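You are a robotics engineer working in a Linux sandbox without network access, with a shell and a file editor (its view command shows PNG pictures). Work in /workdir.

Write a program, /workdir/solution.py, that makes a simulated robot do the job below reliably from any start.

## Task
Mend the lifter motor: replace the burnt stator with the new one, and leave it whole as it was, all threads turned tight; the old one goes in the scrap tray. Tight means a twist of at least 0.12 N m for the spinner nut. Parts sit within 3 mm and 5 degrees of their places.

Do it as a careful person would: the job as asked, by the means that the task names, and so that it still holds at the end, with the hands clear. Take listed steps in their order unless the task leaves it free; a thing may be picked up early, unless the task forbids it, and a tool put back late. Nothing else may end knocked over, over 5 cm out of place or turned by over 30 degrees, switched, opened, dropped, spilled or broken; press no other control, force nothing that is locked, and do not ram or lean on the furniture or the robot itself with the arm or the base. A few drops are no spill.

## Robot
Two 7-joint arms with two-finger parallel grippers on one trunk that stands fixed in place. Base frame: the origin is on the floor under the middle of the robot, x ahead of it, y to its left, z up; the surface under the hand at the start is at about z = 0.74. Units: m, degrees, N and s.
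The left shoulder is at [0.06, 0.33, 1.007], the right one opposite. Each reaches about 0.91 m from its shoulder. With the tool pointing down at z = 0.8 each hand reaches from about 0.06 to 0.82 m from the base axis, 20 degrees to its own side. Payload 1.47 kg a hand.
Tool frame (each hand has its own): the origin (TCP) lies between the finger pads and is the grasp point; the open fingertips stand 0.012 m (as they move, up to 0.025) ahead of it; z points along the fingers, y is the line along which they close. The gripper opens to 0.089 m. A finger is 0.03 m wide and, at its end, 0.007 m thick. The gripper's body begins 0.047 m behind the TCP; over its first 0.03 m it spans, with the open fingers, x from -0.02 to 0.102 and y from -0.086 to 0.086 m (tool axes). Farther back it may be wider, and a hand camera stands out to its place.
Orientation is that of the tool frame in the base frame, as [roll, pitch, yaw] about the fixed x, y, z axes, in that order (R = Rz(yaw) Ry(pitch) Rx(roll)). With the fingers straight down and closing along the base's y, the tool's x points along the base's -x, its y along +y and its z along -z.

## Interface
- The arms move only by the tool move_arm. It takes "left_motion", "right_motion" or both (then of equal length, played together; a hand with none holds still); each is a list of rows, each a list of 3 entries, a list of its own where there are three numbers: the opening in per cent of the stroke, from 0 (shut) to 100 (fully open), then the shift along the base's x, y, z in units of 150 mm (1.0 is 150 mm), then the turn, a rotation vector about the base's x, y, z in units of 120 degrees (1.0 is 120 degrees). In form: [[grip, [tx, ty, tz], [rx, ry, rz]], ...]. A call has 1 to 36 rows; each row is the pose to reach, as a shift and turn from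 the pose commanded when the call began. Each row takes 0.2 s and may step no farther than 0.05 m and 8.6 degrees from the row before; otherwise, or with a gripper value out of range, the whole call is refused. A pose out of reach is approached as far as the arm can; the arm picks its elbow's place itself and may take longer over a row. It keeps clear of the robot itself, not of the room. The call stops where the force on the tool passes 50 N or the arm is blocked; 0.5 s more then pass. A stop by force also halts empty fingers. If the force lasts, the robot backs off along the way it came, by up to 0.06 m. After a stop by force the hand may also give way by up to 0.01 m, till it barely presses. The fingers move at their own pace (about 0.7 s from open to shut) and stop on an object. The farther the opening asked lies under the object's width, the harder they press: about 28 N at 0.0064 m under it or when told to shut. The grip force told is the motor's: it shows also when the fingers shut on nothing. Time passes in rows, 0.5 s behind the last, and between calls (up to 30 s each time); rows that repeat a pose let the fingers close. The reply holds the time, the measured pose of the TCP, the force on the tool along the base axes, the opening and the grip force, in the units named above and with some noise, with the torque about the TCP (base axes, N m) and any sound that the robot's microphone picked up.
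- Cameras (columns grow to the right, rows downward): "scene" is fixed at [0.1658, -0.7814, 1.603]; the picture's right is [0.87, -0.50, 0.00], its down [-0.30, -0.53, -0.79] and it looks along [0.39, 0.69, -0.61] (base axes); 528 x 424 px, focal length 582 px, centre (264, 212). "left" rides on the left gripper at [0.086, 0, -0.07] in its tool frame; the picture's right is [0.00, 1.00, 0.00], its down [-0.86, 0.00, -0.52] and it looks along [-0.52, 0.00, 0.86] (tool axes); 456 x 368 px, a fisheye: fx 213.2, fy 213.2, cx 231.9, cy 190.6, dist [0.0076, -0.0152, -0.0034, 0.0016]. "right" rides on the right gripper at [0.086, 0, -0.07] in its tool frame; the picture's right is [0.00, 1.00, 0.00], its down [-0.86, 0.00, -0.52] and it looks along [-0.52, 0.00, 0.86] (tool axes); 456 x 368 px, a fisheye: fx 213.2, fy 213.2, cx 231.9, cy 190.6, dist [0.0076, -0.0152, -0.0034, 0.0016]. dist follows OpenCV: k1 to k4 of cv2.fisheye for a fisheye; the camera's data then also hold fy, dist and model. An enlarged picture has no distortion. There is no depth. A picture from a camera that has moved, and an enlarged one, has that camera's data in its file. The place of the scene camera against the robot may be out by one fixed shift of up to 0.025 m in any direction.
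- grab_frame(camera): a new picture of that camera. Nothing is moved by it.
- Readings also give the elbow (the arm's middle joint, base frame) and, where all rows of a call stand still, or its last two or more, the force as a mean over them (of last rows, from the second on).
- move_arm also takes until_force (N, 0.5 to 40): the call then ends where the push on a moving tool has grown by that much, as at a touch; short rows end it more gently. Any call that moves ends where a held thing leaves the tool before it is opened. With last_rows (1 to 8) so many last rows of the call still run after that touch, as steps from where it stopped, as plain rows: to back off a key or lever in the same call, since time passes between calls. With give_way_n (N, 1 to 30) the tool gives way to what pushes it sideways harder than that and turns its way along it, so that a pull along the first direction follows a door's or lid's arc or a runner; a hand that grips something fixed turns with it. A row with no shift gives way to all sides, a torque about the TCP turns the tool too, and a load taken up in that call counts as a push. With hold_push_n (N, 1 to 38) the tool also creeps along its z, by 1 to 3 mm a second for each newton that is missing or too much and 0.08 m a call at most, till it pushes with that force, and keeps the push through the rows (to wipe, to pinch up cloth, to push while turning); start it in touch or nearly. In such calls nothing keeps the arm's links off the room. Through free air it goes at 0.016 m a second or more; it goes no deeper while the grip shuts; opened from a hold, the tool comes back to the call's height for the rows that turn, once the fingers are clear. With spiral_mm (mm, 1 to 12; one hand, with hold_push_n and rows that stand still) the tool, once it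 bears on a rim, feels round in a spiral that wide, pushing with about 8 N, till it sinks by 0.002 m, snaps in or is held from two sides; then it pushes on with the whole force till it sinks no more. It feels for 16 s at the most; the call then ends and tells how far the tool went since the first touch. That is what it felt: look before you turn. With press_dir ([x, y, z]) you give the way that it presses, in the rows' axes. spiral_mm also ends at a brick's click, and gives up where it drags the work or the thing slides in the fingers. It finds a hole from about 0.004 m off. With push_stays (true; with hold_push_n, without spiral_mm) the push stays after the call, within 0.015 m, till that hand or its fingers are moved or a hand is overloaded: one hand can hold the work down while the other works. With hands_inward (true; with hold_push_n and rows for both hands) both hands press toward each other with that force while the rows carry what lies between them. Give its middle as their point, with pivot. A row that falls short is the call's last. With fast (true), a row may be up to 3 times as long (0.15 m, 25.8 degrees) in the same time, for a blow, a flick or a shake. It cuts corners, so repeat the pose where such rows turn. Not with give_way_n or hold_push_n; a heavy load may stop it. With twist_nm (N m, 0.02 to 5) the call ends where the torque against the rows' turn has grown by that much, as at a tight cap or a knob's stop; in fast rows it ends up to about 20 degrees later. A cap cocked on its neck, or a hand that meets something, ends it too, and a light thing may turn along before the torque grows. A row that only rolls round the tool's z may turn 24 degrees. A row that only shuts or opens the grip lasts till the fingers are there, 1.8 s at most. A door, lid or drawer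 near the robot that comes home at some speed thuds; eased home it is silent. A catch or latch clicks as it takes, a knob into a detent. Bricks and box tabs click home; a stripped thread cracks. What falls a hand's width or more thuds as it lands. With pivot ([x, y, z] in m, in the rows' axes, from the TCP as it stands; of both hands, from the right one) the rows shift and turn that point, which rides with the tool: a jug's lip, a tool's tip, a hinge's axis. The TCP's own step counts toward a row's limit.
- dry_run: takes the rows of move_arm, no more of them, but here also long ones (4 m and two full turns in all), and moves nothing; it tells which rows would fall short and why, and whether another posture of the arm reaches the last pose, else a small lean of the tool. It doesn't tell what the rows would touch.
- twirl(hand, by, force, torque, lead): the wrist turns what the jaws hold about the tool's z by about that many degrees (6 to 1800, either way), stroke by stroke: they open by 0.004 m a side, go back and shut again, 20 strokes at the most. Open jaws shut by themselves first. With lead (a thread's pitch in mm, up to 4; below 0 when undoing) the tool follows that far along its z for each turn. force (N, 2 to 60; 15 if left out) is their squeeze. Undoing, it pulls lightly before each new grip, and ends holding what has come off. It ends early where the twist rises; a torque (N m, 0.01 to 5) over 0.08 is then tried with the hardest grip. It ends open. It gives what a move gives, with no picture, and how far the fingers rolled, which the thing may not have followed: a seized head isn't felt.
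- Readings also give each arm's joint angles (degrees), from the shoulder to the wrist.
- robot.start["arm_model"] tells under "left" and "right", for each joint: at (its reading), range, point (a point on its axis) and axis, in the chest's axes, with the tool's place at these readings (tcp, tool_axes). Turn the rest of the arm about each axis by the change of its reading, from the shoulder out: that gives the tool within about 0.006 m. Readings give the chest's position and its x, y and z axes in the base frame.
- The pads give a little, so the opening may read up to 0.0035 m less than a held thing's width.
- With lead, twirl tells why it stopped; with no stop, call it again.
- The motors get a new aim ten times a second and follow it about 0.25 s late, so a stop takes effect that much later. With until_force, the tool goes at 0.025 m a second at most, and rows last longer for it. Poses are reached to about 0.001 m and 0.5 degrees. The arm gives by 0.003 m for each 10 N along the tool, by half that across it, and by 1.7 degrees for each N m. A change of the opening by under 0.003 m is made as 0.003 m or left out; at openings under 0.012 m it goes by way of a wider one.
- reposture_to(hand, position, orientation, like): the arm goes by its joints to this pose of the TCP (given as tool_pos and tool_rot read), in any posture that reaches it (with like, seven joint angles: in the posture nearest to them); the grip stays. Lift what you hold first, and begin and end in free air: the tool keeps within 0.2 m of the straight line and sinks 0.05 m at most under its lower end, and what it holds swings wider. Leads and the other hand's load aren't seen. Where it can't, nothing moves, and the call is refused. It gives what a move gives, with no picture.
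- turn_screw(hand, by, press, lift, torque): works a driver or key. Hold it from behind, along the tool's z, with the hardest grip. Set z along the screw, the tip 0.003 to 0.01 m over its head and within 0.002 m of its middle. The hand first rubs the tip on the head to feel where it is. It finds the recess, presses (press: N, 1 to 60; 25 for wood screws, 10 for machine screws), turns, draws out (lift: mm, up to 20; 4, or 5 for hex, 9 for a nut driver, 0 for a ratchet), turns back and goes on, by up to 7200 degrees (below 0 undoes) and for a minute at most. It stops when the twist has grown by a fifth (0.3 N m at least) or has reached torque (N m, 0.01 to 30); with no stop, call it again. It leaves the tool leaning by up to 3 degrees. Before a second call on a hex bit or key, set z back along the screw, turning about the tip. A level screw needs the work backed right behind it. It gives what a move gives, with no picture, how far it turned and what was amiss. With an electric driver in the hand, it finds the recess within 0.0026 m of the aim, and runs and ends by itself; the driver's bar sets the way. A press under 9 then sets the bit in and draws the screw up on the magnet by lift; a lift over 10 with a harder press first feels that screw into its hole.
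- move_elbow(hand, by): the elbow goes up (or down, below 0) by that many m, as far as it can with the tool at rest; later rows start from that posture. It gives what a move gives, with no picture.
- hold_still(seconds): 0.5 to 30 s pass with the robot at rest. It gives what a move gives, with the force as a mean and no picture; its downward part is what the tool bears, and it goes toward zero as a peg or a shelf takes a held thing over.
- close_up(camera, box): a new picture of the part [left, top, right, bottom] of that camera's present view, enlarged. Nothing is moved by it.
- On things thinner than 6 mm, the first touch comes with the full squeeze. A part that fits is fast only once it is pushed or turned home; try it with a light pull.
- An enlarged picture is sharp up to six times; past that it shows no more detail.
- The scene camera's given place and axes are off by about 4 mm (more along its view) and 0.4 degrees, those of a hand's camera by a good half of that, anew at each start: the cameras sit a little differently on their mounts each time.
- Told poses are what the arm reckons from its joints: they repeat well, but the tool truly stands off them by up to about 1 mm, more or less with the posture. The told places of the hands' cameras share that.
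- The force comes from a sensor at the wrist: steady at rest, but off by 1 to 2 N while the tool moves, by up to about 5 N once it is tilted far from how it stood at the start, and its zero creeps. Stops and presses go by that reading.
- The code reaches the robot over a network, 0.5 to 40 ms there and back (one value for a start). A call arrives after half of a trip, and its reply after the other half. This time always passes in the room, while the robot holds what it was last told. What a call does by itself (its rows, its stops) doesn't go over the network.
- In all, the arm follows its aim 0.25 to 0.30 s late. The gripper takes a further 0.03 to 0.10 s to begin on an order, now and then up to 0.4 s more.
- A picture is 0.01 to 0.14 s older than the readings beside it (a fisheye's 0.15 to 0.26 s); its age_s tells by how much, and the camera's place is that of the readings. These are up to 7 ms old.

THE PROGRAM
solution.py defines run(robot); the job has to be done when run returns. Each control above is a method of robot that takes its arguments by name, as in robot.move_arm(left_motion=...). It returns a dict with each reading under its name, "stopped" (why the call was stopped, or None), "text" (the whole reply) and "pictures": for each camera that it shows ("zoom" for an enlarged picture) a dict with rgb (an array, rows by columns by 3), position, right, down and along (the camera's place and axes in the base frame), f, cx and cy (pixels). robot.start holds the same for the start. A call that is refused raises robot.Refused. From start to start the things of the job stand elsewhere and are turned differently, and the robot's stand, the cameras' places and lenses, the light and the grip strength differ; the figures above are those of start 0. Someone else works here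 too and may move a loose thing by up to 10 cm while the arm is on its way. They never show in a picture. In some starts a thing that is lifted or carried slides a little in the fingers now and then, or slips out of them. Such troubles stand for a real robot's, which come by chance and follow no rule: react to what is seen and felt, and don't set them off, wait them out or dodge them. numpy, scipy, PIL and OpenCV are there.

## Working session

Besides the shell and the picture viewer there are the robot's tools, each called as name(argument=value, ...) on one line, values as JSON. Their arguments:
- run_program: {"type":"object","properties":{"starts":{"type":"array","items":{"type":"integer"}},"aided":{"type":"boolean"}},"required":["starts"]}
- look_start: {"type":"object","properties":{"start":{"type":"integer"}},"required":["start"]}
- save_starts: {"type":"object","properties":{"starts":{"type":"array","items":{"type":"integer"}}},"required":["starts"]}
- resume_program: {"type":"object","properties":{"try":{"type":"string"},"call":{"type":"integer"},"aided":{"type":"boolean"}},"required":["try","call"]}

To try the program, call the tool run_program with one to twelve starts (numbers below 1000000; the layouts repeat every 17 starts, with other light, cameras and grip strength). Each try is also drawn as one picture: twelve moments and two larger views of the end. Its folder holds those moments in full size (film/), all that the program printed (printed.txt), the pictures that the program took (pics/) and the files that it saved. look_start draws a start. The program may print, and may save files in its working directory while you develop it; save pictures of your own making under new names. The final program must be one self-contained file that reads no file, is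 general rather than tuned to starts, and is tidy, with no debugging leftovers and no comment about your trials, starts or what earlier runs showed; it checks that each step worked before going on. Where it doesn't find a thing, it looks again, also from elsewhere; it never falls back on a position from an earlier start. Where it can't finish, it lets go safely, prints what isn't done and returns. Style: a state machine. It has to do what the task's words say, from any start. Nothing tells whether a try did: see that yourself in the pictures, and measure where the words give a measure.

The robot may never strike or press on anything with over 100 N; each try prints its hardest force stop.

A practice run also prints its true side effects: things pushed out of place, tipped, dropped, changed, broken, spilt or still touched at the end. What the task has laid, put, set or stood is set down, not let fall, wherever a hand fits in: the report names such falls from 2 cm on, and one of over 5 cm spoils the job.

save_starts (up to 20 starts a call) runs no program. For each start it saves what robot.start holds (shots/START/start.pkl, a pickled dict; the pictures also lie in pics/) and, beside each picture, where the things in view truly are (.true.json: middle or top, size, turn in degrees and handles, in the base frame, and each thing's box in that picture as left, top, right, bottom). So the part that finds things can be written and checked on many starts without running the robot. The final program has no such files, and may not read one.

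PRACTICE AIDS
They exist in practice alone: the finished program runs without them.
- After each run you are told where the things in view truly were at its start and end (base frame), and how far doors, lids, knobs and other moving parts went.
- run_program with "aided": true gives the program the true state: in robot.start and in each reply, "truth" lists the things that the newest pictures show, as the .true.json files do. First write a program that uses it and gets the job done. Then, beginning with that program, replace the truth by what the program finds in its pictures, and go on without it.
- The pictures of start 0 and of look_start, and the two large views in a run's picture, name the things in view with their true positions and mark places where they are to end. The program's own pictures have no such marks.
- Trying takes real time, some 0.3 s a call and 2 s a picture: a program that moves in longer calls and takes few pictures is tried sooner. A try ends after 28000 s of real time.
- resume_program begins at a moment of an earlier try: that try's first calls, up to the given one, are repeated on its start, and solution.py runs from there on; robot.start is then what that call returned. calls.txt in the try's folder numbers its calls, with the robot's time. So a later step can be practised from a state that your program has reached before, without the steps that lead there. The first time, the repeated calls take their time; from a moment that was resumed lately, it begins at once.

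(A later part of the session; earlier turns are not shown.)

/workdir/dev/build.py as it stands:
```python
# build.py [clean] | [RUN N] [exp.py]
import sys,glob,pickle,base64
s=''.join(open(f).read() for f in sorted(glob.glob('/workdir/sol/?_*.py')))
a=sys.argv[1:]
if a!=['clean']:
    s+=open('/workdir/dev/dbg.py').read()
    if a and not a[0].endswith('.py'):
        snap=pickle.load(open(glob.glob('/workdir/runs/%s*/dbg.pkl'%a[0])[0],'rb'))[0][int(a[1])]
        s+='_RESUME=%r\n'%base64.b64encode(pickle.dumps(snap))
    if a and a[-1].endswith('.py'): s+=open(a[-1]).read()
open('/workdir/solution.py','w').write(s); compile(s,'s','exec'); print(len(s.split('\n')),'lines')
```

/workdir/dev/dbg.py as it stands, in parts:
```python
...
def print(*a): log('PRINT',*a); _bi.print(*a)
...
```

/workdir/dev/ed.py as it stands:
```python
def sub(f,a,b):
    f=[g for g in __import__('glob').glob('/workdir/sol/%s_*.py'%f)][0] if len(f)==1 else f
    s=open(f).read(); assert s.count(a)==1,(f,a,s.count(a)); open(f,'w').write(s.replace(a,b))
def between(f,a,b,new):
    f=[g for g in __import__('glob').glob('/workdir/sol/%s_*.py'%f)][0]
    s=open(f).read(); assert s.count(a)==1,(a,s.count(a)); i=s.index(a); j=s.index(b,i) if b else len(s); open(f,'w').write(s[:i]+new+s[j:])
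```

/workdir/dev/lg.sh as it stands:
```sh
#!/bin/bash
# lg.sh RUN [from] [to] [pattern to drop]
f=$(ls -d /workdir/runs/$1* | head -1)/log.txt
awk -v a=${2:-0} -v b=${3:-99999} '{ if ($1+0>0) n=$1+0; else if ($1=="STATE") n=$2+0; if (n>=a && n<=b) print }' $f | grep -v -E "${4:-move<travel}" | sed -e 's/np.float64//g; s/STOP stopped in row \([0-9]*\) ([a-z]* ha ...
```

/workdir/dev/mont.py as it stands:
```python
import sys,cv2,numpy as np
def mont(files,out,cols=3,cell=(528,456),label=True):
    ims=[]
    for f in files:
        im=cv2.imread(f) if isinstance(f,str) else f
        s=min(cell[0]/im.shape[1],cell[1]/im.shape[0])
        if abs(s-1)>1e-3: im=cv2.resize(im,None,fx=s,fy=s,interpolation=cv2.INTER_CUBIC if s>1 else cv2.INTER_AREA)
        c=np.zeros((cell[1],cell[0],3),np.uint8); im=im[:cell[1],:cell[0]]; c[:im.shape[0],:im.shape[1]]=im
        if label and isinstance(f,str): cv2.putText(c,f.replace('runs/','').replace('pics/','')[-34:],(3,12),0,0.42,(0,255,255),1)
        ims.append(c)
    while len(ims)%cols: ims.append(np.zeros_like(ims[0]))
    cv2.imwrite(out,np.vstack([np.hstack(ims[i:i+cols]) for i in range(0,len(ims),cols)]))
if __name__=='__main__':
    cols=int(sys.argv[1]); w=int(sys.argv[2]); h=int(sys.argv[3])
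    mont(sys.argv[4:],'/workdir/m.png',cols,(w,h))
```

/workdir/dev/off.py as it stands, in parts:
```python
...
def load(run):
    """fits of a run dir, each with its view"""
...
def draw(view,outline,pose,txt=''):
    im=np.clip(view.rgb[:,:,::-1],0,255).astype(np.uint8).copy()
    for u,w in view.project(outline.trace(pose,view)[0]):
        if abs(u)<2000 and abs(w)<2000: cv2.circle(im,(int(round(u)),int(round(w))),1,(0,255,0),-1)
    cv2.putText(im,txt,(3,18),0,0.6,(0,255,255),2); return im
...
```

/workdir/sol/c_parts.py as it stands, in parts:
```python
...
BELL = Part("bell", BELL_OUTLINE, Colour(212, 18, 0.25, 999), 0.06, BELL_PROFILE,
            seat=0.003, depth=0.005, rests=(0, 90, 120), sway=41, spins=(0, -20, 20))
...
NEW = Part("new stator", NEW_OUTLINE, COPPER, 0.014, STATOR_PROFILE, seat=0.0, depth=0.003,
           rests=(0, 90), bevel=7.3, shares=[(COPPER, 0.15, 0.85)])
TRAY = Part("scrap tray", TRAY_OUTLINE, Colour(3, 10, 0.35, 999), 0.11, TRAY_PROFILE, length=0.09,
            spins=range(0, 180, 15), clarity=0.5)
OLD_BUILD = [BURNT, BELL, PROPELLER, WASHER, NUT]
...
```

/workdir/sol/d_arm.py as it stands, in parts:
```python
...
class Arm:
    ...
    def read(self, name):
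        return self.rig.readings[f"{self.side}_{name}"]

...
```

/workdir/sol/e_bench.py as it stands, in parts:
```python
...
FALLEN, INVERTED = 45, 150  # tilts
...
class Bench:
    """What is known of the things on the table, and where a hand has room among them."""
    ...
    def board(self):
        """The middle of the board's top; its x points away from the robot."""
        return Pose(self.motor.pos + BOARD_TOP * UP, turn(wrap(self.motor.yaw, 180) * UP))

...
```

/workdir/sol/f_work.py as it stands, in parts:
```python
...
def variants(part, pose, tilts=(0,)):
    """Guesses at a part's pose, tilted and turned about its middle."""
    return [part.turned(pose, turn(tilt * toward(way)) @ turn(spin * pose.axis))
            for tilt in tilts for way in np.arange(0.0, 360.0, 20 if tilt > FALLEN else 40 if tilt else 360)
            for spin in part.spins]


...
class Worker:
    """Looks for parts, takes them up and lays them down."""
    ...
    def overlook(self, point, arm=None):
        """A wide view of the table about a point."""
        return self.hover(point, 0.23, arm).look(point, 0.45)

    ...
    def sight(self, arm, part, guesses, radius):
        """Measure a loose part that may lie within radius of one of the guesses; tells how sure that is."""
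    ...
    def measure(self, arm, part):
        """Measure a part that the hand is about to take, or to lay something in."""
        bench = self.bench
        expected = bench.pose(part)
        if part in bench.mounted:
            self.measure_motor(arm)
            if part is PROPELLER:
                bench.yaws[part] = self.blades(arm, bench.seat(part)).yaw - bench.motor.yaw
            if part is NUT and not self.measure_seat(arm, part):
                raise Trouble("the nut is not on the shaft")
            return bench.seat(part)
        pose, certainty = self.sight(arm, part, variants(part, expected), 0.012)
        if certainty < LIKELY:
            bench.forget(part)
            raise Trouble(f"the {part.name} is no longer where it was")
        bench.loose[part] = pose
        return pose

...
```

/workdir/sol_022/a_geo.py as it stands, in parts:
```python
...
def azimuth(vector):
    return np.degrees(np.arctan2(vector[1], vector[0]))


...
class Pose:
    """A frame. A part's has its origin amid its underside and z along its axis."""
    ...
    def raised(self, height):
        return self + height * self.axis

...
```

```bash
cd /workdir && grep -n "STATE" runs/038_start304/log.txt | sed -n 8,22p; W=220 dev/lg.sh 038_start304 195 275 'move<travel' | head -70
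```

```text
182:STATE 160 FIT bell t 442.8
233:STATE 203 RIGHT bell t 511.2
277:STATE 239 RIGHT bell t 568.5
321:STATE 275 RIGHT bell t 625.9
365:STATE 311 RIGHT bell t 683.7
409:STATE 347 RIGHT bell t 741.4
453:STATE 383 RIGHT bell t 799.5
497:STATE 419 RIGHT bell t 857.2
541:STATE 455 RIGHT bell t 915.2
 197 FIT <genexpr> bell 0.22 [0.6022 0.1211 0.7514] tilt 4.6 yaw 89.2 moved [ 1. 9.4 -2.3] 
 197 FIT <genexpr> bell 0.28 [0.6027 0.1244 0.76 ] tilt 17.2 yaw 106.1 moved [1.5 5.6 5.1] 
 197 FIT <genexpr> bell 0.27 [0.5881 0.1197 0.7535] tilt 35.6 yaw 104.7 moved [-13.1 -5.5 -4.6] 
 197 FIT <genexpr> bell 0.51 [0.5916 0.1191 0.7742] tilt 86.3 yaw 111.4 moved [ -9.5 -15.6 -2.5] 
 197 FIT <genexpr> bell 0.42 [0.6058 0.1205 0.7916] tilt 110.6 yaw 134.5 moved [ 4.6 -11.1 3.4] 
 FOUND bell [0.5912 0.1186 0.7745] tilt 87 0.59*/0.59*/0.60/0.51 was None 
STATE 203 RIGHT bell t 511.2
 RIGHTING bell (1052, 'right', 'head', 18, 'lean', 60, 'to tilt', 97)
 206 FIT <genexpr> bell 0.42 [0.5915 0.1199 0.7726] tilt 88.2 yaw 36.4 moved [ 0.3 1.3 -1.9] 
PRINT Setback while trying to stand the bell up: the bell is no longer where it was.
 state 206 REVIEW bell t 516.8
 211 SEAT bell False not 0.15 rise 0.5 yaw 0.1 true None
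 215 FIT <genexpr> bell 0.21 [0.5935 0.119 0.7597] tilt 2.0 yaw 95.8 moved [-8.2 -2.9 6. ] 
 215 FIT <genexpr> bell 0.28 [0.6038 0.1224 0.7602] tilt 15.2 yaw 116.0 moved [ 2.1 -6.6 5.4] 
 215 FIT <genexpr> bell 0.25 [0.6104 0.1274 0.7577] tilt 31.9 yaw 133.6 moved [ 8.7 -8. -0.4] 
 215 FIT <genexpr> bell 0.67 [0.5912 0.1186 0.7746] tilt 86.8 yaw 124.0 moved [-10.5 -26.3 -2.1] 
 215 FIT <genexpr> bell 0.30 [0.5979 0.1192 0.7876] tilt 116.1 yaw 90.2 moved [ -3.8 -22.7 -0.6] 
 221 FIT <genexpr> bell 0.22 [0.5915 0.1179 0.7598] tilt 2.6 yaw 90.4 moved [ -8.3 -14.2 6.1] 
 221 FIT <genexpr> bell 0.27 [0.6032 0.1231 0.7572] tilt 16.1 yaw 110.4 moved [ 3.4 -16.1 2.3] 
 221 FIT <genexpr> bell 0.21 [0.6029 0.1315 0.7557] tilt 32.8 yaw 87.2 moved [ 3.2 -14. -2.4] 
 221 FIT <genexpr> bell 0.76 [0.5912 0.1184 0.7746] tilt 87.4 yaw 78.8 moved [ -8.6 -36.7 -2.1] 
 221 FIT <genexpr> bell 0.23 [0.5988 0.1202 0.7867] tilt 121.1 yaw 60.5 moved [ -1. -31.7 -1.5] 
 233 FIT <genexpr> bell 0.21 [0.602 0.1224 0.7594] tilt 3.5 yaw 130.5 moved [ 0.6 10.7 5.7] 
 233 FIT <genexpr> bell 0.28 [0.6025 0.1246 0.7583] tilt 17.3 yaw 107.7 moved [1.2 5.8 3.5] 
 233 FIT <genexpr> bell 0.24 [0.6116 0.1223 0.7585] tilt 37.5 yaw 85.5 moved [10.3 -2.9 0.4] 
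 233 FIT <genexpr> bell 0.63 [0.5923 0.119 0.774 ] tilt 91.4 yaw 135.7 moved [ -9. -15.7 -2.8] 
 233 FIT <genexpr> bell 0.34 [0.5961 0.1206 0.7802] tilt 118.0 yaw 137.6 moved [ -5.3 -11. -8. ] 
 FOUND bell [0.5912 0.1184 0.7746] tilt 87 0.58*/0.58*/0.58/0.63 was None 
STATE 239 RIGHT bell t 568.5
 RIGHTING bell (1093, 'right', 'head', 19, 'lean', 60, 'to tilt', 97)
 242 FIT <genexpr> bell 0.43 [0.592 0.1198 0.7725] tilt 88.0 yaw 18.6 moved [ 0.7 1.4 -2.1] 
PRINT Setback while trying to stand the bell up: the bell is no longer where it was.
 state 242 REVIEW bell t 574.1
 247 SEAT bell False not 0.14 rise 0.0 yaw 0.1 true None
 251 FIT <genexpr> bell 0.25 [0.6019 0.123 0.7591] tilt 2.9 yaw 125.8 moved [-0.3 1.5 5.4] 
 251 FIT <genexpr> bell 0.27 [0.6029 0.1242 0.7585] tilt 17.2 yaw 106.6 moved [ 0.7 -4.3 3.7] 
 251 FIT <genexpr> bell 0.24 [0.6028 0.1329 0.7563] tilt 30.7 yaw 87.8 moved [ 0.6 -2. -1.8] 
 251 FIT <genexpr> bell 0.72 [0.5912 0.1189 0.7742] tilt 87.2 yaw 136.4 moved [-11. -25.5 -2.5] 
 251 FIT <genexpr> bell 0.42 [0.6061 0.1223 0.7885] tilt 108.7 yaw 138.7 moved [ 3.9 -19. 0.3] 
 257 FIT <genexpr> bell 0.21 [0.5908 0.118 0.7592] tilt 2.5 yaw 90.5 moved [ -9.2 -14.7 5.5] 
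 257 FIT <genexpr> bell 0.29 [0.6031 0.1231 0.7572] tilt 16.5 yaw 110.3 moved [ 3.1 -16.7 2.4] 
 257 FIT <genexpr> bell 0.19 [0.6045 0.119 0.7566] tilt 36.5 yaw 74.8 moved [ 4.5 -27.2 -1.5] 
 257 FIT <genexpr> bell 0.69 [0.5912 0.1181 0.7744] tilt 88.1 yaw 81.8 moved [ -8.8 -37.6 -2.3] 
 257 FIT <genexpr> bell 0.29 [0.5985 0.1205 0.7848] tilt 119.9 yaw 104.5 moved [ -1.5 -32.2 -3.5] 
 269 FIT <genexpr> bell 0.20 [0.6064 0.1241 0.7578] tilt 1.0 yaw 111.3 moved [ 5.6 12.3 4.1] 
 269 FIT <genexpr> bell 0.26 [0.6024 0.125 0.7595] tilt 18.9 yaw 106.2 moved [1.6 6. 4.7] 
 269 FIT <genexpr> bell 0.24 [0.5874 0.1205 0.7584] tilt 35.3 yaw 109.2 moved [-13.4 -4.9 0.3] 
 269 FIT <genexpr> bell 0.53 [0.5915 0.1193 0.7748] tilt 86.0 yaw 132.1 moved [ -9.4 -15.5 -1.9] 
 269 FIT <genexpr> bell 0.40 [0.6056 0.1209 0.7914] tilt 111.0 yaw 134.7 moved [ 4.8 -10.9 3.1] 
 FOUND bell [0.5912 0.1189 0.7742] tilt 87 0.56*/0.56*/0.57/0.53 was None 
STATE 275 RIGHT bell t 625.9
 RIGHTING bell (1132, 'right', 'head', 18, 'lean', 60, 'to tilt', 97)
```

```bash
cd /workdir && W=220 dev/lg.sh 038_start304 160 207 'zzzz' | grep -v 'FIT <gen' | head -50; cd runs/038_start304; python ../../dev/mont.py 4 400 400 fit_185.jpg fit_197.jpg fit_206.jpg fit_221.jpg fit_242.jpg fit_215.jpg 2>&1 | tail -1; ls fit_1[6-9]* fit_2[0-4]*
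```

```text
STATE 160 FIT bell t 442.8
 PLAN bell (23.5, 'left', 'head', -60, 'lean', 0, 'off', 0, 'turn', 0.0)
 161 move<travel<reach L 11 [0.5589, 0.2506, 0.8426] [-179.8, 0.3, -60.1] J7 -57.3 E1.27 F [0.32, -0.42, -0.04] g 0.0515 
 163 move<reach<take L 4 [0.5603, 0.2503, 0.8425] [-179.8, 0.3, -60.1] J7 -57.4 E1.27 F [0.25, -0.41, 0.3] g 0.0515 
 164 feel<lower<reach L 11 [0.5606, 0.25, 0.8123] [-179.8, 0.3, -60.1] J7 -59.5 E1.26 F [0.24, -0.37, 0.07] g 0.0515 {'uf': 6} 
 166 move<reach<take L 4 [0.5604, 0.2509, 0.8122] [-179.8, 0.3, -60.1] J7 -59.6 E1.26 F [0.27, -0.49, 0.1] g 0.0515 
 167 feel<reach<take L 15 [0.5605, 0.2509, 0.7821] [-179.8, 0.3, -60.1] J7 -61.1 E1.25 F [0.14, -0.28, 0.14] g 0.0515 {'uf': 4} 
 168 grip<grasp<take L 4 [0.5606, 0.2508, 0.7823] [-179.8, 0.3, -60.1] J7 -61.1 E1.25 F [0.12, -0.23, 0.19] g 0.0413 
 169 move<lift<take L 5 [0.5605, 0.2508, 0.8425] [-179.8, 0.3, -60.1] J7 -57.7 E1.27 F [-0.09, -0.18, -0.03] g 0.0413 
 170 move<travel<stand_back L 8 [0.596, 0.0879, 0.8376] [-179.9, 0.5, -74.6] J7 -56.9 E1.23 F [0.07, -0.68, 0.23] g 0.004 STOP stopped in row 8 (left hand): the held thing left the tool; the commanded pose is now the mea
PRINT Setback while trying to fit the bell: the left arm stopped in row 8 (left hand): the held thing left the tool; the commanded pose is now the measured one.
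 171 grip<recover<_run_code L 4 [0.596, 0.088, 0.8376] [-179.9, 0.5, -74.6] J7 -56.9 E1.23 F [-0.11, -0.21, 0.33] g 0.0139 
 state 171 REVIEW bell t 462.8
 172 move<travel<hover L 13 [0.5195, 0.131, 0.9836] [179.7, -24.5, -23.1] J7 4.3 E1.30 F [0.3, -0.19, 0.33] g 0.0888 
 174 move<travel<approach_motor L 8 [0.6397, 0.0791, 0.8753] [-180.0, 0.6, -23.3] J7 -6.2 E1.21 F [0.27, -0.46, 0.26] g 0.0888 
 175 SEAT bell False not 0.14 rise 0.6 yaw 0.1 true None
 176 move<travel<hover L 8 [0.5192, 0.1316, 0.9834] [179.9, -24.3, -23.2] J7 5.3 E1.30 F [0.02, -0.3, 0.46] g 0.0888 
 178 move<travel<hover L 7 [0.5485, 0.143, 0.8538] [-180.0, -24.3, -20.9] J7 -9.4 E1.29 F [0.77, -0.28, 0.13] g 0.0888 
 180 move<travel<travel L 10 [0.4797, 0.3599, 0.9996] [180.0, -14.5, 0.1] J7 8.3 E1.29 F [-0.13, 0.09, 0.24] g 0.0888 
 181 move<travel<hover R 9 [0.5183, -0.1404, 0.9835] [-179.9, -25.5, 22.7] J7 2.9 E1.30 F [0.08, 0.84, -0.49] g 0.0888 
 183 move<travel<travel R 9 [0.48, -0.3599, 1.0002] [180.0, -15.6, 0.2] J7 4.4 E1.29 F [-0.12, 0.5, -0.79] g 0.0888 
 184 move<travel<hover L 10 [0.5453, 0.152, 0.8535] [179.7, -24.5, -19.6] J7 -9.6 E1.29 F [0.77, -0.58, 0.26] g 0.0888 
 186 move<travel<hover L 8 [0.51, 0.2677, 0.9838] [179.9, -24.7, -7.8] J7 13.8 E1.30 F [0.2, 0.04, 0.35] g 0.0888 
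 188 move<travel<hover L 8 [0.4013, 0.1215, 0.9843] [179.8, -24.5, -31.3] J7 12.3 E1.28 F [0.06, -0.82, 0.38] g 0.0888 
 190 move<travel<travel L 10 [0.48, 0.3599, 0.9997] [179.9, -14.4, 0.2] J7 9.7 E1.29 F [0.43, -0.04, 0.23] g 0.0888 
 191 move<travel<hover R 6 [0.5103, -0.2603, 0.9838] [-179.7, -25.4, 8.8] J7 7.5 E1.30 F [0.16, 1.07, -0.62] g 0.0888 
 193 move<travel<travel R 6 [0.4794, -0.3594, 0.9999] [-179.9, -15.5, 0.1] J7 4.8 E1.29 F [-0.19, 0.28, -0.73] g 0.0888 
 194 move<travel<hover L 6 [0.5093, 0.3841, 0.9838] [179.8, -24.4, 7.1] J7 17.1 E1.29 F [0.82, -0.36, 0.36] g 0.0888 
 196 move<travel<hover L 11 [0.548, 0.1329, 0.8534] [179.9, -24.4, -21.6] J7 -10.8 E1.29 F [0.77, -0.83, 0.11] g 0.0888 
 198 move<travel<travel L 10 [0.48, 0.3591, 1.0004] [180.0, -14.6, 0.3] J7 10.5 E1.29 F [0.19, 0.15, 0.2] g 0.0888 
 199 move<travel<hover R 8 [0.4327, -0.1853, 0.9837] [180.0, -25.4, 21.5] J7 7.0 E1.28 F [0.02, 0.97, -0.88] g 0.0888 
 201 move<travel<travel R 8 [0.4798, -0.3603, 1.0004] [-179.9, -15.4, 0.1] J7 4.2 E1.29 F [0.09, 0.21, -0.77] g 0.0888 
 202 move<travel<hover L 5 [0.4605, 0.3295, 0.9841] [-179.9, -24.5, 0.4] J7 20.9 E1.27 F [0.74, -0.62, 0.26] g 0.0888 
 FOUND bell [0.5912 0.1186 0.7745] tilt 87 0.59*/0.59*/0.60/0.51 was None 
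STATE 203 RIGHT bell t 511.2
 RIGHTING bell (1052, 'right', 'head', 18, 'lean', 60, 'to tilt', 97)
 204 move<travel<travel L 5 [0.4799, 0.3595, 1.0003] [180.0, -14.5, 0.3] J7 10.8 E1.29 F [0.42, -0.28, 0.23] g 0.0888 
 205 move<travel<reach R 16 [0.5868, 0.1174, 0.8397] [-179.8, -60.2, 17.3] J7 133.8 E1.21 F [0.42, 1.07, -0.44] g 0.0521 
PRINT Setback while trying to stand the bell up: the bell is no longer where it was.
 state 206 REVIEW bell t 516.8
 207 move<travel<travel R 16 [0.4799, -0.36, 1.0005] [-180.0, -15.5, -0.1] J7 4.0 E1.29 F [-0.18, 0.36, -0.74] g 0.0521 
fit_162.jpg
fit_165.jpg
fit_179.jpg
fit_185.jpg
fit_197.jpg
fit_206.jpg
fit_215.jpg
fit_221.jpg
fit_233.jpg
fit_242.jpg
```

View /workdir/m.png

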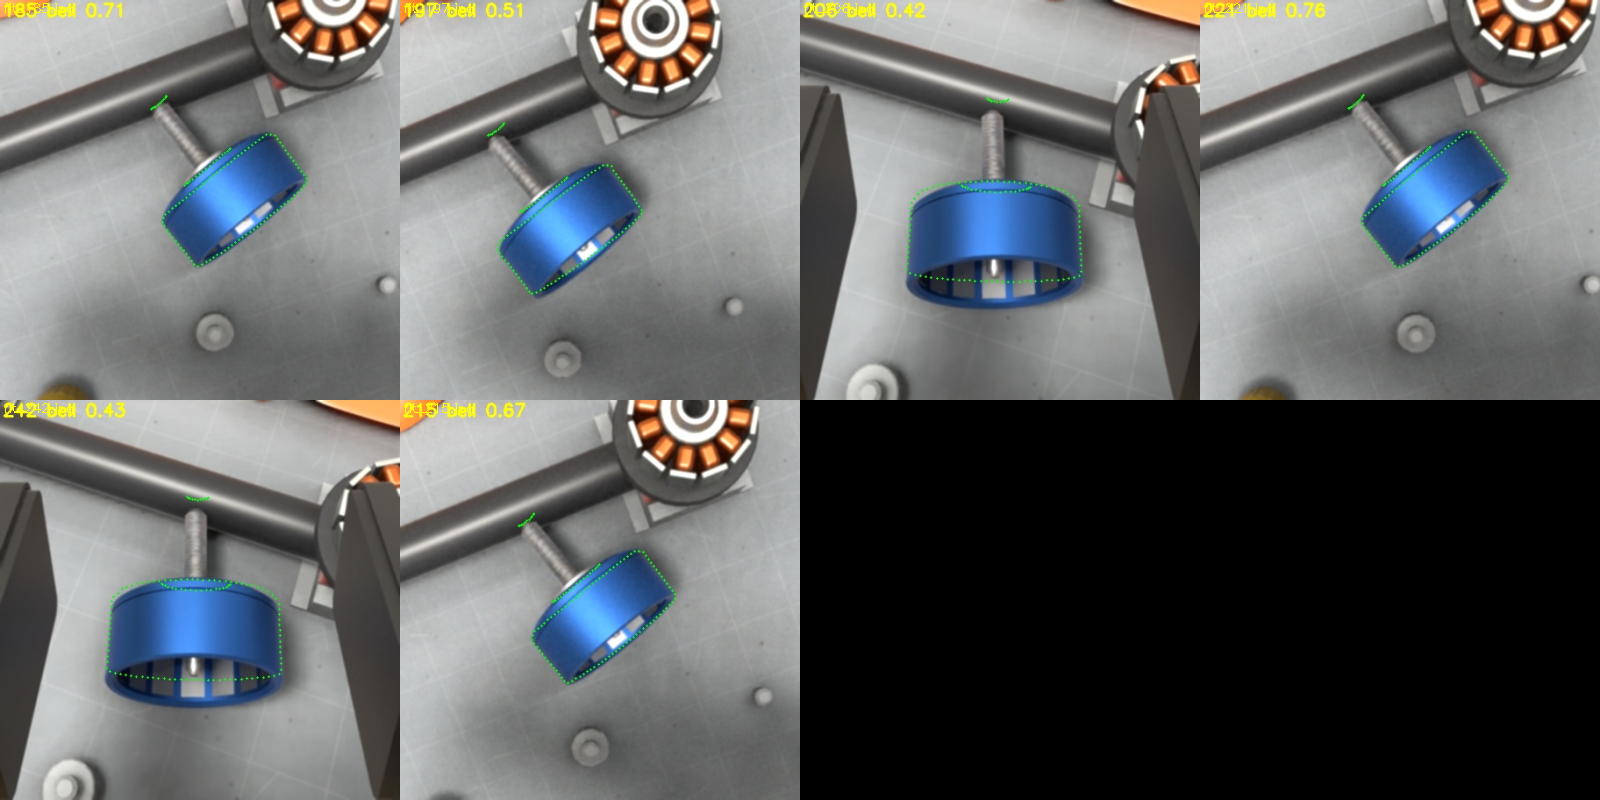

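```bash
cd /workdir && cat sol/b_vis.py; cat dev/off.py; cat > dev/x_look.py <<'EOF'
def _EXPERIMENT(j):
    j.overlook(j.bench.board().pos)
    print(_T.get('motor bell'))
EOF
python dev/build.py 038_start304 203 dev/x_look.py
```

```text
# ----------------------------------------------------------------------------- vision

# Weights of R, G and B whose sum falls when an edge is crossed outward. ANY takes any edge.
BLUE, RED = np.array([(-1, 0, 1), (1, -1.3, 0.3)], float)
LIGHT, STEEL, DARK = np.array([(0.33, 0.33, 0.33), (0, 0, 1), (-1, 0, 0)], float)
ANY = np.zeros(3)
# Where an edge is seen from: how far out, and how far up, the face beside it looks.
ALL, NEAR, FAR, TOP, UNDER = (0, 0), (1, 0), (-1, 0), (0, 1), (0, -1)

Colour = namedtuple("Colour", "hue spread saturation brightness")
Edge = namedtuple("Edge", "points tangents outward tints facing")
Fit = namedtuple("Fit", "pose support")


class View:
    """An enlarged picture with its pinhole camera and the pose of the hand that took it."""

    def __init__(self, picture, eye, tool, balance=1.0):
        self.eye, self.tool = eye, tool
        self.axes = np.array([picture["right"], picture["down"], picture["along"]], float)
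        self.focal = picture["f"]
        self.centre = np.array([picture["cx"], picture["cy"]])
        rgb = (picture["rgb"] * np.asarray(balance)).astype(np.float32)
        gain = 200.0 / max(float(np.percentile(rgb.max(axis=2), 90)), 80.0)
        self.rgb = cv2.GaussianBlur(gain * rgb, (0, 0), 1.0)
        self.size = np.array(rgb.shape[1::-1])

    def project(self, points):
        local = (points - self.eye) @ self.axes.T
        return self.centre + self.focal * local[..., :2] / local[..., 2:]

    def hit(self, pixel, height):
        """Where the ray through a pixel meets a level plane."""
        ray = np.append((np.array(pixel) - self.centre) / self.focal, 1.0) @ self.axes
        return self.eye + ray * (height - self.eye[2]) / ray[2]

    def scale(self, point):
        """Pixels per metre at that point."""
        return self.focal / ((point - self.eye) @ self.axes[2])

    def contains(self, pixels):
        return np.all((pixels > 1) & (pixels < self.size - 2), axis=-1)

    def balance(self, points):
        """Make grey what most of the points show; tells the gains."""
        pixels = self.project(points)
        grey = np.median(sample(self.rgb, pixels[None])[0, self.contains(pixels)], axis=0) + 1.0
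        self.rgb *= grey.mean() / grey
        return grey.mean() / grey

    def shows(self, colour, points):
        """Whether the picture has that colour at each of a grid of points."""
        pixels = self.project(points)
        hue, saturation, value = cv2.split(cv2.cvtColor(sample(self.rgb, pixels), cv2.COLOR_RGB2HSV))
        return ((np.abs(wrap(hue - colour.hue)) <= colour.spread) & (saturation >= colour.saturation)
                & (value <= colour.brightness) & self.contains(pixels))

    def slopes(self, points, normals):
        """How fast each point's image runs along its normal as the point moves."""
        local = (points - self.eye) @ self.axes.T
        radial = -np.sum(normals * local[:, :2], axis=1) / local[:, 2]
        return self.focal / local[:, 2:] * np.column_stack([normals, radial]) @ self.axes


def sample(image, pixels):
    pixels = pixels.astype(np.float32)
    return cv2.remap(image, pixels[..., 0], pixels[..., 1], cv2.INTER_LINEAR,
                     borderMode=cv2.BORDER_REPLICATE)


def edge(points, tangents, outward, tint, side=ALL):
    return Edge(*np.broadcast_arrays(points * MM, tangents, outward, tint, side[0] * outward + side[1] * UP))


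def ring(radius, height, count=180):
    return radius * toward(np.arange(count) * 360.0 / count) + height * UP


def rim(radius, height, tint, side=TOP, count=40, centre=0.0):
    outward = ring(1.0, 0.0, count)
    points = ring(radius, height, count) + centre
    return edge(points, np.cross(UP, outward), outward, tint, side)


def line(start, end, outward, tint, count=12):
    points = np.linspace(start, end, count)
    return edge(points, unit(points[-1] - points[0]), np.array(outward, float), tint)


def silhouette(view, cloud, count=90):
    """Evenly spaced points round the image of a convex body, and their outward normals."""
    pixels = view.project(cloud)
    corners = cv2.convexHull(pixels.astype(np.float32), returnPoints=False)[:, 0]
    corners = np.append(corners, corners[0])
    sides = np.diff(pixels[corners], axis=0)
    way = np.append(0.0, np.cumsum(norm(sides)))
    stops = (np.arange(count) + 0.5) * way[-1] / count
    points = np.column_stack([np.interp(stops, way, column) for column in cloud[corners].T])
    return points, unit(sides[np.searchsorted(way, stops) - 1, ::-1] * [1, -1])


class Outline:
    """What a thing shows in a picture: the silhouette of its convex hull, and edges on it."""

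    def __init__(self, edges=(), hull=(), tint=ANY):
        self.edges = Edge(*map(np.concatenate, zip(*edges))) if edges else None
        self.hull = np.concatenate(hull) * MM if hull else None
        self.tint = tint

    def trace(self, pose, view):
        """Points of the outline in the room, with their image normals and their tints."""
        pieces = []
        if self.hull is not None:
            points, normals = silhouette(view, pose(self.hull))
            pieces.append((points, normals, np.tile(self.tint, (len(points), 1))))
        if self.edges is not None:
            edges = self.edges
            sight = unit(pose.inverse()(view.eye) - edges.points.mean(axis=0))
            seen = edges.facing @ sight >= 0.1 * norm(edges.facing) + 0.3 * np.abs(edges.facing[:, 2])
            points = pose(edges.points[seen])
            tangents, outward = (
                view.project(points + 0.1 * MM * way[seen] @ pose.rot.T) - view.project(points)
                for way in (edges.tangents, edges.outward))
            normals = unit(tangents[:, ::-1] * [1, -1])
            normals *= np.sign(np.sum(normals * outward, axis=1))[:, None]
            pieces.append((points, normals, edges.tints[seen]))
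        return [np.concatenate(column) for column in zip(*pieces)]


def contrast(gradients, tints):
    """Strength of the expected kind of edge, from outward colour gradients (n, k, 3)."""
    tinted = -np.einsum("nkc,nc->nk", gradients, tints)
    return np.where(tints.any(axis=1)[:, None], tinted, 0.6 * norm(gradients))


def find_edges(view, pixels, normals, tints, span):
    """Offset along each normal to the best edge within span pixels, and whether there is one."""
    steps = np.arange(-span, span + 0.1, 0.5)
    colours = sample(view.rgb, pixels[:, None] + steps[:, None] * normals[:, None])
    strength = contrast(np.gradient(colours, 0.5, axis=1), tints)
    before, middle, after = strength[:, :-2], strength[:, 1:-1], strength[:, 2:]
    peaks = (middle >= before) & (middle > after) & (middle > 2.0)
    merit = peaks * np.sqrt(np.abs(middle)) * np.exp(-(steps[1:-1] / span) ** 2)
    best = np.arange(len(pixels)), np.argmax(merit, axis=1)
    bend = np.minimum(before[best] - 2 * middle[best] + after[best], -1e-6)
    offsets = steps[1:-1][best[1]] + 0.25 * np.clip((before[best] - after[best]) / bend, -1, 1)
    return offsets, peaks[best] & view.contains(pixels)


def slide(outline, view, guesses, radius):
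    """Slide each guessed pose across the picture to where its outline matches; best first."""
    span = radius * view.scale(guesses[0].pos)
    pitch = max(span / 16, 1.5)
    steps = np.arange(-span, span + 0.1, pitch)
    shifts = np.array(list(itertools.product(steps, steps)))
    soft = cv2.GaussianBlur(view.rgb, (0, 0), max(0.7 * pitch, 1.5))
    down, right = np.gradient(soft * max(0.7 * pitch, 1.5), axis=(0, 1))
    found = []
    for pose in guesses:
        points, normals, tints = (column[::2] for column in outline.trace(pose, view))
        pixels = view.project(points)[:, None] + shifts
        gradients = (sample(right, pixels) * normals[:, None, :1]
                     + sample(down, pixels) * normals[:, None, 1:])
        scores = np.mean(np.tanh(contrast(gradients, tints) / 12) * view.contains(pixels), axis=0)
        middle = points.mean(axis=0)
        moved = view.hit(view.project(middle) + shifts[np.argmax(scores)], middle[2])
        found.append((scores.max(), pose + (moved - middle)))
    return [pose for _, pose in sorted(found, key=lambda pair: -pair[0])]


def refine(outline, views, guess, spread, axes=None, spans=(10, 7, 5, 4, 3, 3)):
    """Fit a pose to the edges. spread: expected error along, then about, axes or the guess's."""
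    frame = np.kron(np.eye(2), guess.rot if axes is None else axes)
    spread = np.concatenate([spread[:3], np.radians(spread[3:])]) + 1e-7
    prior = frame @ np.diag(spread ** -2.0) @ frame.T
    pose, support = guess, 0.0
    for span in spans:
        rows, misses, matched = [], [], []
        for view in views:
            points, normals, tints = outline.trace(pose, view)
            offsets, found = find_edges(view, view.project(points), normals, tints, span)
            slopes = view.slopes(points, normals)
            rows.append(np.hstack([slopes, np.cross(points - pose.pos, slopes)])[found])
            misses.append(offsets[found])
            matched.append(found & (np.abs(offsets) < 1.5))
        rows, misses = np.concatenate(rows), np.concatenate(misses)
        support = sum(map(np.sum, matched)) / max(sum(map(len, matched)), 60)
        drift = np.append(pose.pos - guess.pos, np.radians(turn_of(pose.rot @ guess.rot.T)))
        step = np.zeros(6)
        for _ in range(4):
            weights = 0.25 / (1 + ((misses - rows @ step) / (0.3 * span)) ** 2)
            step = np.linalg.solve(rows.T * weights @ rows + prior,
                                   rows.T * weights @ misses - prior @ drift)
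        pose = Pose(pose.pos + step[:3], turn(np.degrees(step[3:])) @ pose.rot)
    return Fit(pose, support)


def match(outline, view, guesses, radius, spread, axes=None, tries=4):
    """The best fit of an outline that lies within radius of one of the guessed poses."""
    starts = slide(outline, view, guesses, radius)[:tries]
    return max((refine(outline, [view], pose, spread, axes) for pose in starts),
               key=lambda fit: fit.support)


def patches(view, part, level, ignore=None):
    """Rough poses of the patches of a part's colour on a level plane, the likeliest first."""
    cell = 1.5 * MM
    columns, rows = np.meshgrid(np.arange(400), np.arange(400))
    corner = view.hit(view.centre, level) - 200 * cell * (X + Y)
    points = corner + cell * np.dstack([columns, rows, 0 * rows])
    mask = view.shows(part.colour, points)
    if ignore:
        mask &= ~ignore(points)

    def morph(image, operation, size):
        disc = cv2.getStructuringElement(cv2.MORPH_ELLIPSE, (int(size / cell) | 1,) * 2)
        return cv2.morphologyEx(image.astype(np.uint8), operation, disc)

    too_wide = morph(morph(mask, cv2.MORPH_OPEN, part.patch), cv2.MORPH_DILATE, 12 * MM)
    mask = morph(mask & (too_wide == 0), cv2.MORPH_CLOSE, 16 * MM)
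    found = []
    for contour in cv2.findContours(mask, cv2.RETR_EXTERNAL, cv2.CHAIN_APPROX_SIMPLE)[0]:
        middle, size, angle = cv2.minAreaRect(contour)
        misfit = norm(np.log((np.sort(size) + 1) * cell / [part.width, part.length]))
        yaw = angle if size[0] > size[1] else angle + 90.0
        found.append((misfit, Pose(corner + cell * np.append(middle, 0.0), turn(yaw * UP))))
    return [pose for misfit, pose in sorted(found, key=lambda pair: pair[0]) if misfit < 1.4]


def bearing(view, colour, centre, radii, period):
    """The azimuth in which a colour runs out from centre."""
    angles = np.arange(360.0)
    rays = centre + np.linspace(*radii, 30)[:, None, None] * toward(angles)
    cover = view.shows(colour, rays).reshape(-1, period).mean(axis=0)
    offsets = wrap(angles[:period] - angles[:period, None], period)
    peak = np.argmax(np.exp(-(offsets / 6.0) ** 2) @ cover)
    weights = cover * (np.abs(offsets[peak]) < period / 12 + 5)
    return angles[peak] + weights @ offsets[peak] / (weights.sum() + 1e-9)


def teeth(view, pose):
    """A stator's pose, turned by the least angle that puts a tooth on its x axis."""
    angles = np.arange(0.0, 360.0, 2.0)
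    shades = sample(view.rgb, view.project(pose(0.0125 * toward(angles) + 0.013 * UP))[None])[0, :, 0]
    phase = np.angle(shades @ np.exp(12j * np.radians(angles)), deg=True) / 12
    return pose @ Pose((0, 0, 0), turn(phase * UP))
import glob,pickle,json,cv2,numpy as np
exec(''.join(open(f).read() for f in sorted(glob.glob('/workdir/sol/?_*.py'))))
np.set_printoptions(precision=4,suppress=True,linewidth=200)
def load(run):
    """fits of a run dir, each with its view"""
    d=run if '/' in run else glob.glob('/workdir/runs/%s*'%run)[0]
    snap,fits=pickle.load(open(d+'/dbg.pkl','rb'))
    if fits and 'pic' not in fits[0]:
        calls=[int(l.split()[0]) for l in open(d+'/calls.txt') if 'close_up' in l]
        pics=dict(zip(calls,sorted(glob.glob(d+'/pics/*zoom.png'))))
    for f in fits:
        if 'pic' in f: p=dict(f['pic']); p['rgb']=cv2.imdecode(p['rgb'],1)
        else:
            p=json.load(open(pics[f['n']][:-3]+'json')); p['rgb']=cv2.imread(pics[f['n']])[:,:,::-1]
        f['view']=View(p,f['eye'],Pose(*f['tool'])); f['P']=Pose(*f['pose']); f['run']=d.split('/')[-1]
    return fits
def draw(view,outline,pose,txt=''):
    im=np.clip(view.rgb[:,:,::-1],0,255).astype(np.uint8).copy()
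    for u,w in view.project(outline.trace(pose,view)[0]):
        if abs(u)<2000 and abs(w)<2000: cv2.circle(im,(int(round(u)),int(round(w))),1,(0,255,0),-1)
    cv2.putText(im,txt,(3,18),0,0.6,(0,255,255),2); return im
import sys; sys.path.insert(0,'/workdir/dev'); from mont import mont
def pic(run,n):
    d=glob.glob('/workdir/runs/%s'%run)[0]
    calls=[int(l.split()[0]) for l in open(d+'/calls.txt') if 'close_up' in l]
    f=dict(zip(calls,sorted(glob.glob(d+'/pics/*zoom.png'))))[min(c for c in calls if c>=n)]
    p=json.load(open(f[:-3]+'json')); p['rgb']=cv2.imread(f)[:,:,::-1]
    return View(p,np.array(p['position']),None)
1810 lines
```

resume_program(try="038_start304", call=203, aided=true)

```text
start 304: the program ran to its end; ended at 514 s after 2 calls; force stops 0; side effects: none; picture: runs/039_start304/film.png
truly, at the start (base frame, m): new stator middle [0.596, -0.008, 0.761], turned -161.0 degrees; lifter propeller middle [0.64, 0.08, 0.808], turned -90.0 degrees; propeller washer middle [0.64, 0.08, 0.816], turned -90.0 degrees; motor bell middle [0.64, 0.08, 0.804], turned -90.0 degrees; spinner nut middle [0.64, 0.08, 0.832], turned -90.0 degrees; scrap tray top [0.598, -0.117, 0.758], turned 8.0 degrees; scrap tray middle [0.598, -0.117, 0.766], turned 8.0 degrees; motor repair board middle [0.64, 0.08, 0.755], turned -90.0 degrees; motor boom middle [0.64, 0.145, 0.774], turned -90.0 degrees; orange crew t-shirt middle [0.398, -0.5, 0.77], its own corners (two of the hem, then the upper outer ends) [[0.321, -0.479, 0.742], [0.387, -0.529, 0.745], [0.386, -0.586, 0.741], [0.343, -0.411, 0.741]], the middle of its top edge [0.497, -0.525, 0.749], 18% lying open
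truly, at the end (base frame, m): new stator middle [0.641, 0.079, 0.785], turned -150.0 degrees; lifter propeller middle [0.691, 0.129, 0.759], turned -87.0 degrees; propeller washer middle [0.55, 0.029, 0.757], turned -97.0 degrees; motor bell middle [0.612, 0.125, 0.773], turned -70.0 degrees; spinner nut middle [0.551, 0.199, 0.766], turned 27.0 degrees; burnt stator middle [0.599, -0.118, 0.765], turned -142.0 degrees; scrap tray top [0.598, -0.117, 0.758], turned 8.0 degrees; motor boom middle [0.64, 0.145, 0.774], turned -90.0 degrees; motor repair board middle [0.64, 0.08, 0.755], turned -90.0 degrees; orange crew t-shirt middle [0.398, -0.5, 0.77], its own corners (two of the hem, then the upper outer ends) [[0.321, -0.479, 0.742], [0.387, -0.529, 0.745], [0.386, -0.586, 0.741], [0.343, -0.411, 0.741]], the middle of its top edge [0.497, -0.525, 0.749], 18% lying open; scrap tray middle [0.598, -0.117, 0.766], turned 8.0 degrees; motor repair leaflet middle [0.899, 0.112, 0.873], turned -92.0 degrees
{'name': 'motor bell', 'centre': [0.612, 0.125, 0.773], 'size': [0.042, 0.042, 0.046], 'yaw': -70.0, 'tilt': 99, 'foot_top_z': [0.745, 0.801]}
```

```bash
cd /workdir && cat > dev/t_sight.py <<'EOF'
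exec(open('/workdir/dev/off.py').read())
import time
def worker(run,n):
    snap=pickle.load(open(glob.glob('/workdir/runs/%s*/dbg.pkl'%run)[0],'rb'))[0]
    S=snap[max(k for k in snap if k<=n)]
    P={p.name:p for p in OLD_BUILD+[NEW,TRAY]}
    w=Worker.__new__(Worker); b=w.bench=Bench(); b.motor=Pose(*S['motor']); b.mounted=[P[n] for n in S['mounted']]; b.loose={P[n]:Pose(*v) for n,v in S['loose'].items()}
    return w
class FA:
    def __init__(s,v): s.v=v
    def look(s,*a): return s.v
if __name__=='__main__':
    F={f['n']:f for f in load('038_start304')}
    ims=[]
    for n in (206,242,278,314):
        w=worker('038_start304',n); e=w.bench.loose[BELL]
        for tilts in ((0,),(0,12)):
            t=time.time(); p,c=w.sight(FA(F[n]['view']),BELL,variants(BELL,e,tilts),0.012)
            print(n,tilts,'%.2f'%c,p.raised(.023).pos,'tilt %.1f az %.1f'%(p.tilt,azimuth(p.axis)),'%.1fs'%(time.time()-t))
        ims.append(draw(F[n]['view'],BELL.outline,p))
    cv2.imwrite('m.png',np.hstack([cv2.resize(i,(400,400)) for i in ims]))
EOF
python dev/t_sight.py
```

```text
Traceback (most recent call last):
  File "/workdir/dev/t_sight.py", line 16, in <module>
    w=worker('038_start304',n); e=w.bench.loose[BELL]
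                                  ~~~~~~~~~~~~~^^^^^^
KeyError: <__main__.Part object at 0x7fe614975f30>
```

```bash
cd /workdir && sed -i "s/w=worker('038_start304',n); e=/w=worker('038_start304',n-1); e=/" dev/t_sight.py && python dev/t_sight.py
```

```text
206 (0,) 0.48 [0.6126 0.126  0.7747] tilt 90.0 az 16.8 0.1s
206 (0, 12) 0.92 [0.6104 0.1263 0.7728] tilt 90.0 az 19.6 0.4s
242 (0,) 0.50 [0.6126 0.1269 0.7747] tilt 90.0 az 19.2 0.0s
242 (0, 12) 0.90 [0.6104 0.1261 0.7747] tilt 90.0 az 19.1 0.4s
278 (0,) 0.48 [0.6132 0.1254 0.7747] tilt 90.0 az 15.6 0.0s
278 (0, 12) 0.91 [0.6103 0.1258 0.7747] tilt 90.0 az 19.3 0.4s
314 (0,) 0.51 [0.6121 0.1275 0.7747] tilt 90.0 az 19.7 0.0s
314 (0, 12) 0.91 [0.6098 0.1267 0.7747] tilt 90.0 az 19.7 0.4s
```

```bash
cd /workdir && cat > /tmp/e.py <<'EOF'
exec(open('dev/ed.py').read())
sub('f', '''        pose, certainty = self.sight(arm, part, variants(part, expected), 0.012)
''', '''        tilts = (0, 12) if expected.tilt > FALLEN else (0,)  # one side view leaves the tilt in doubt
        pose, certainty = self.sight(arm, part, variants(part, expected, tilts), 0.012)
''')
EOF
python /tmp/e.py; python dev/build.py 038_start304 203
```

```text
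1808 lines
```

resume_program(try="038_start304", call=203, aided=true)

```text
start 304: the program ran to its end; ended at 807 s after 151 calls; force stops 0; side effects: none; picture: runs/040_start304/film.png
truly, at the start (base frame, m): new stator middle [0.596, -0.008, 0.761], turned -161.0 degrees; lifter propeller middle [0.64, 0.08, 0.808], turned -90.0 degrees; propeller washer middle [0.64, 0.08, 0.816], turned -90.0 degrees; motor bell middle [0.64, 0.08, 0.804], turned -90.0 degrees; spinner nut middle [0.64, 0.08, 0.832], turned -90.0 degrees; scrap tray top [0.598, -0.117, 0.758], turned 8.0 degrees; scrap tray middle [0.598, -0.117, 0.766], turned 8.0 degrees; motor repair board middle [0.64, 0.08, 0.755], turned -90.0 degrees; motor boom middle [0.64, 0.145, 0.774], turned -90.0 degrees; orange crew t-shirt middle [0.398, -0.5, 0.77], its own corners (two of the hem, then the upper outer ends) [[0.321, -0.479, 0.742], [0.387, -0.529, 0.745], [0.386, -0.586, 0.741], [0.343, -0.411, 0.741]], the middle of its top edge [0.497, -0.525, 0.749], 18% lying open
truly, at the end (base frame, m): new stator middle [0.64, 0.079, 0.785], turned -150.0 degrees; lifter propeller middle [0.691, 0.129, 0.759], turned -87.0 degrees; propeller washer middle [0.55, 0.029, 0.757], turned -97.0 degrees; motor bell middle [0.648, -0.025, 0.768], turned -113.0 degrees; spinner nut middle [0.551, 0.199, 0.766], turned 27.0 degrees; burnt stator middle [0.599, -0.118, 0.765], turned -142.0 degrees; scrap tray top [0.598, -0.117, 0.758], turned 8.0 degrees; orange crew t-shirt middle [0.398, -0.5, 0.77], its own corners (two of the hem, then the upper outer ends) [[0.321, -0.479, 0.742], [0.387, -0.529, 0.745], [0.386, -0.586, 0.741], [0.343, -0.411, 0.741]],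 the middle of its top edge [0.497, -0.525, 0.749], 18% lying open; motor boom middle [0.64, 0.145, 0.774], turned -90.0 degrees; scrap tray middle [0.598, -0.117, 0.766], turned 8.0 degrees; motor repair board middle [0.64, 0.08, 0.755], turned -90.0 degrees; video plug middle [0.454, 0.708, 0.746], turned 90.0 degrees
Setback while trying to stand the bell up: the bell is no longer where it was.
Setback while trying to stand the bell up: move_arm was refused: row 1 steps farther than a row can; nothing moved.
Setback while trying to stand the bell up: the right arm fell short of its goal.
Setback while trying to stand the bell up: the bell is no longer where it was.
Setback while trying to stand the bell up: the bell lies otherwise than it seemed.
Not done: could not stand the bell up, nor do what follows.
```

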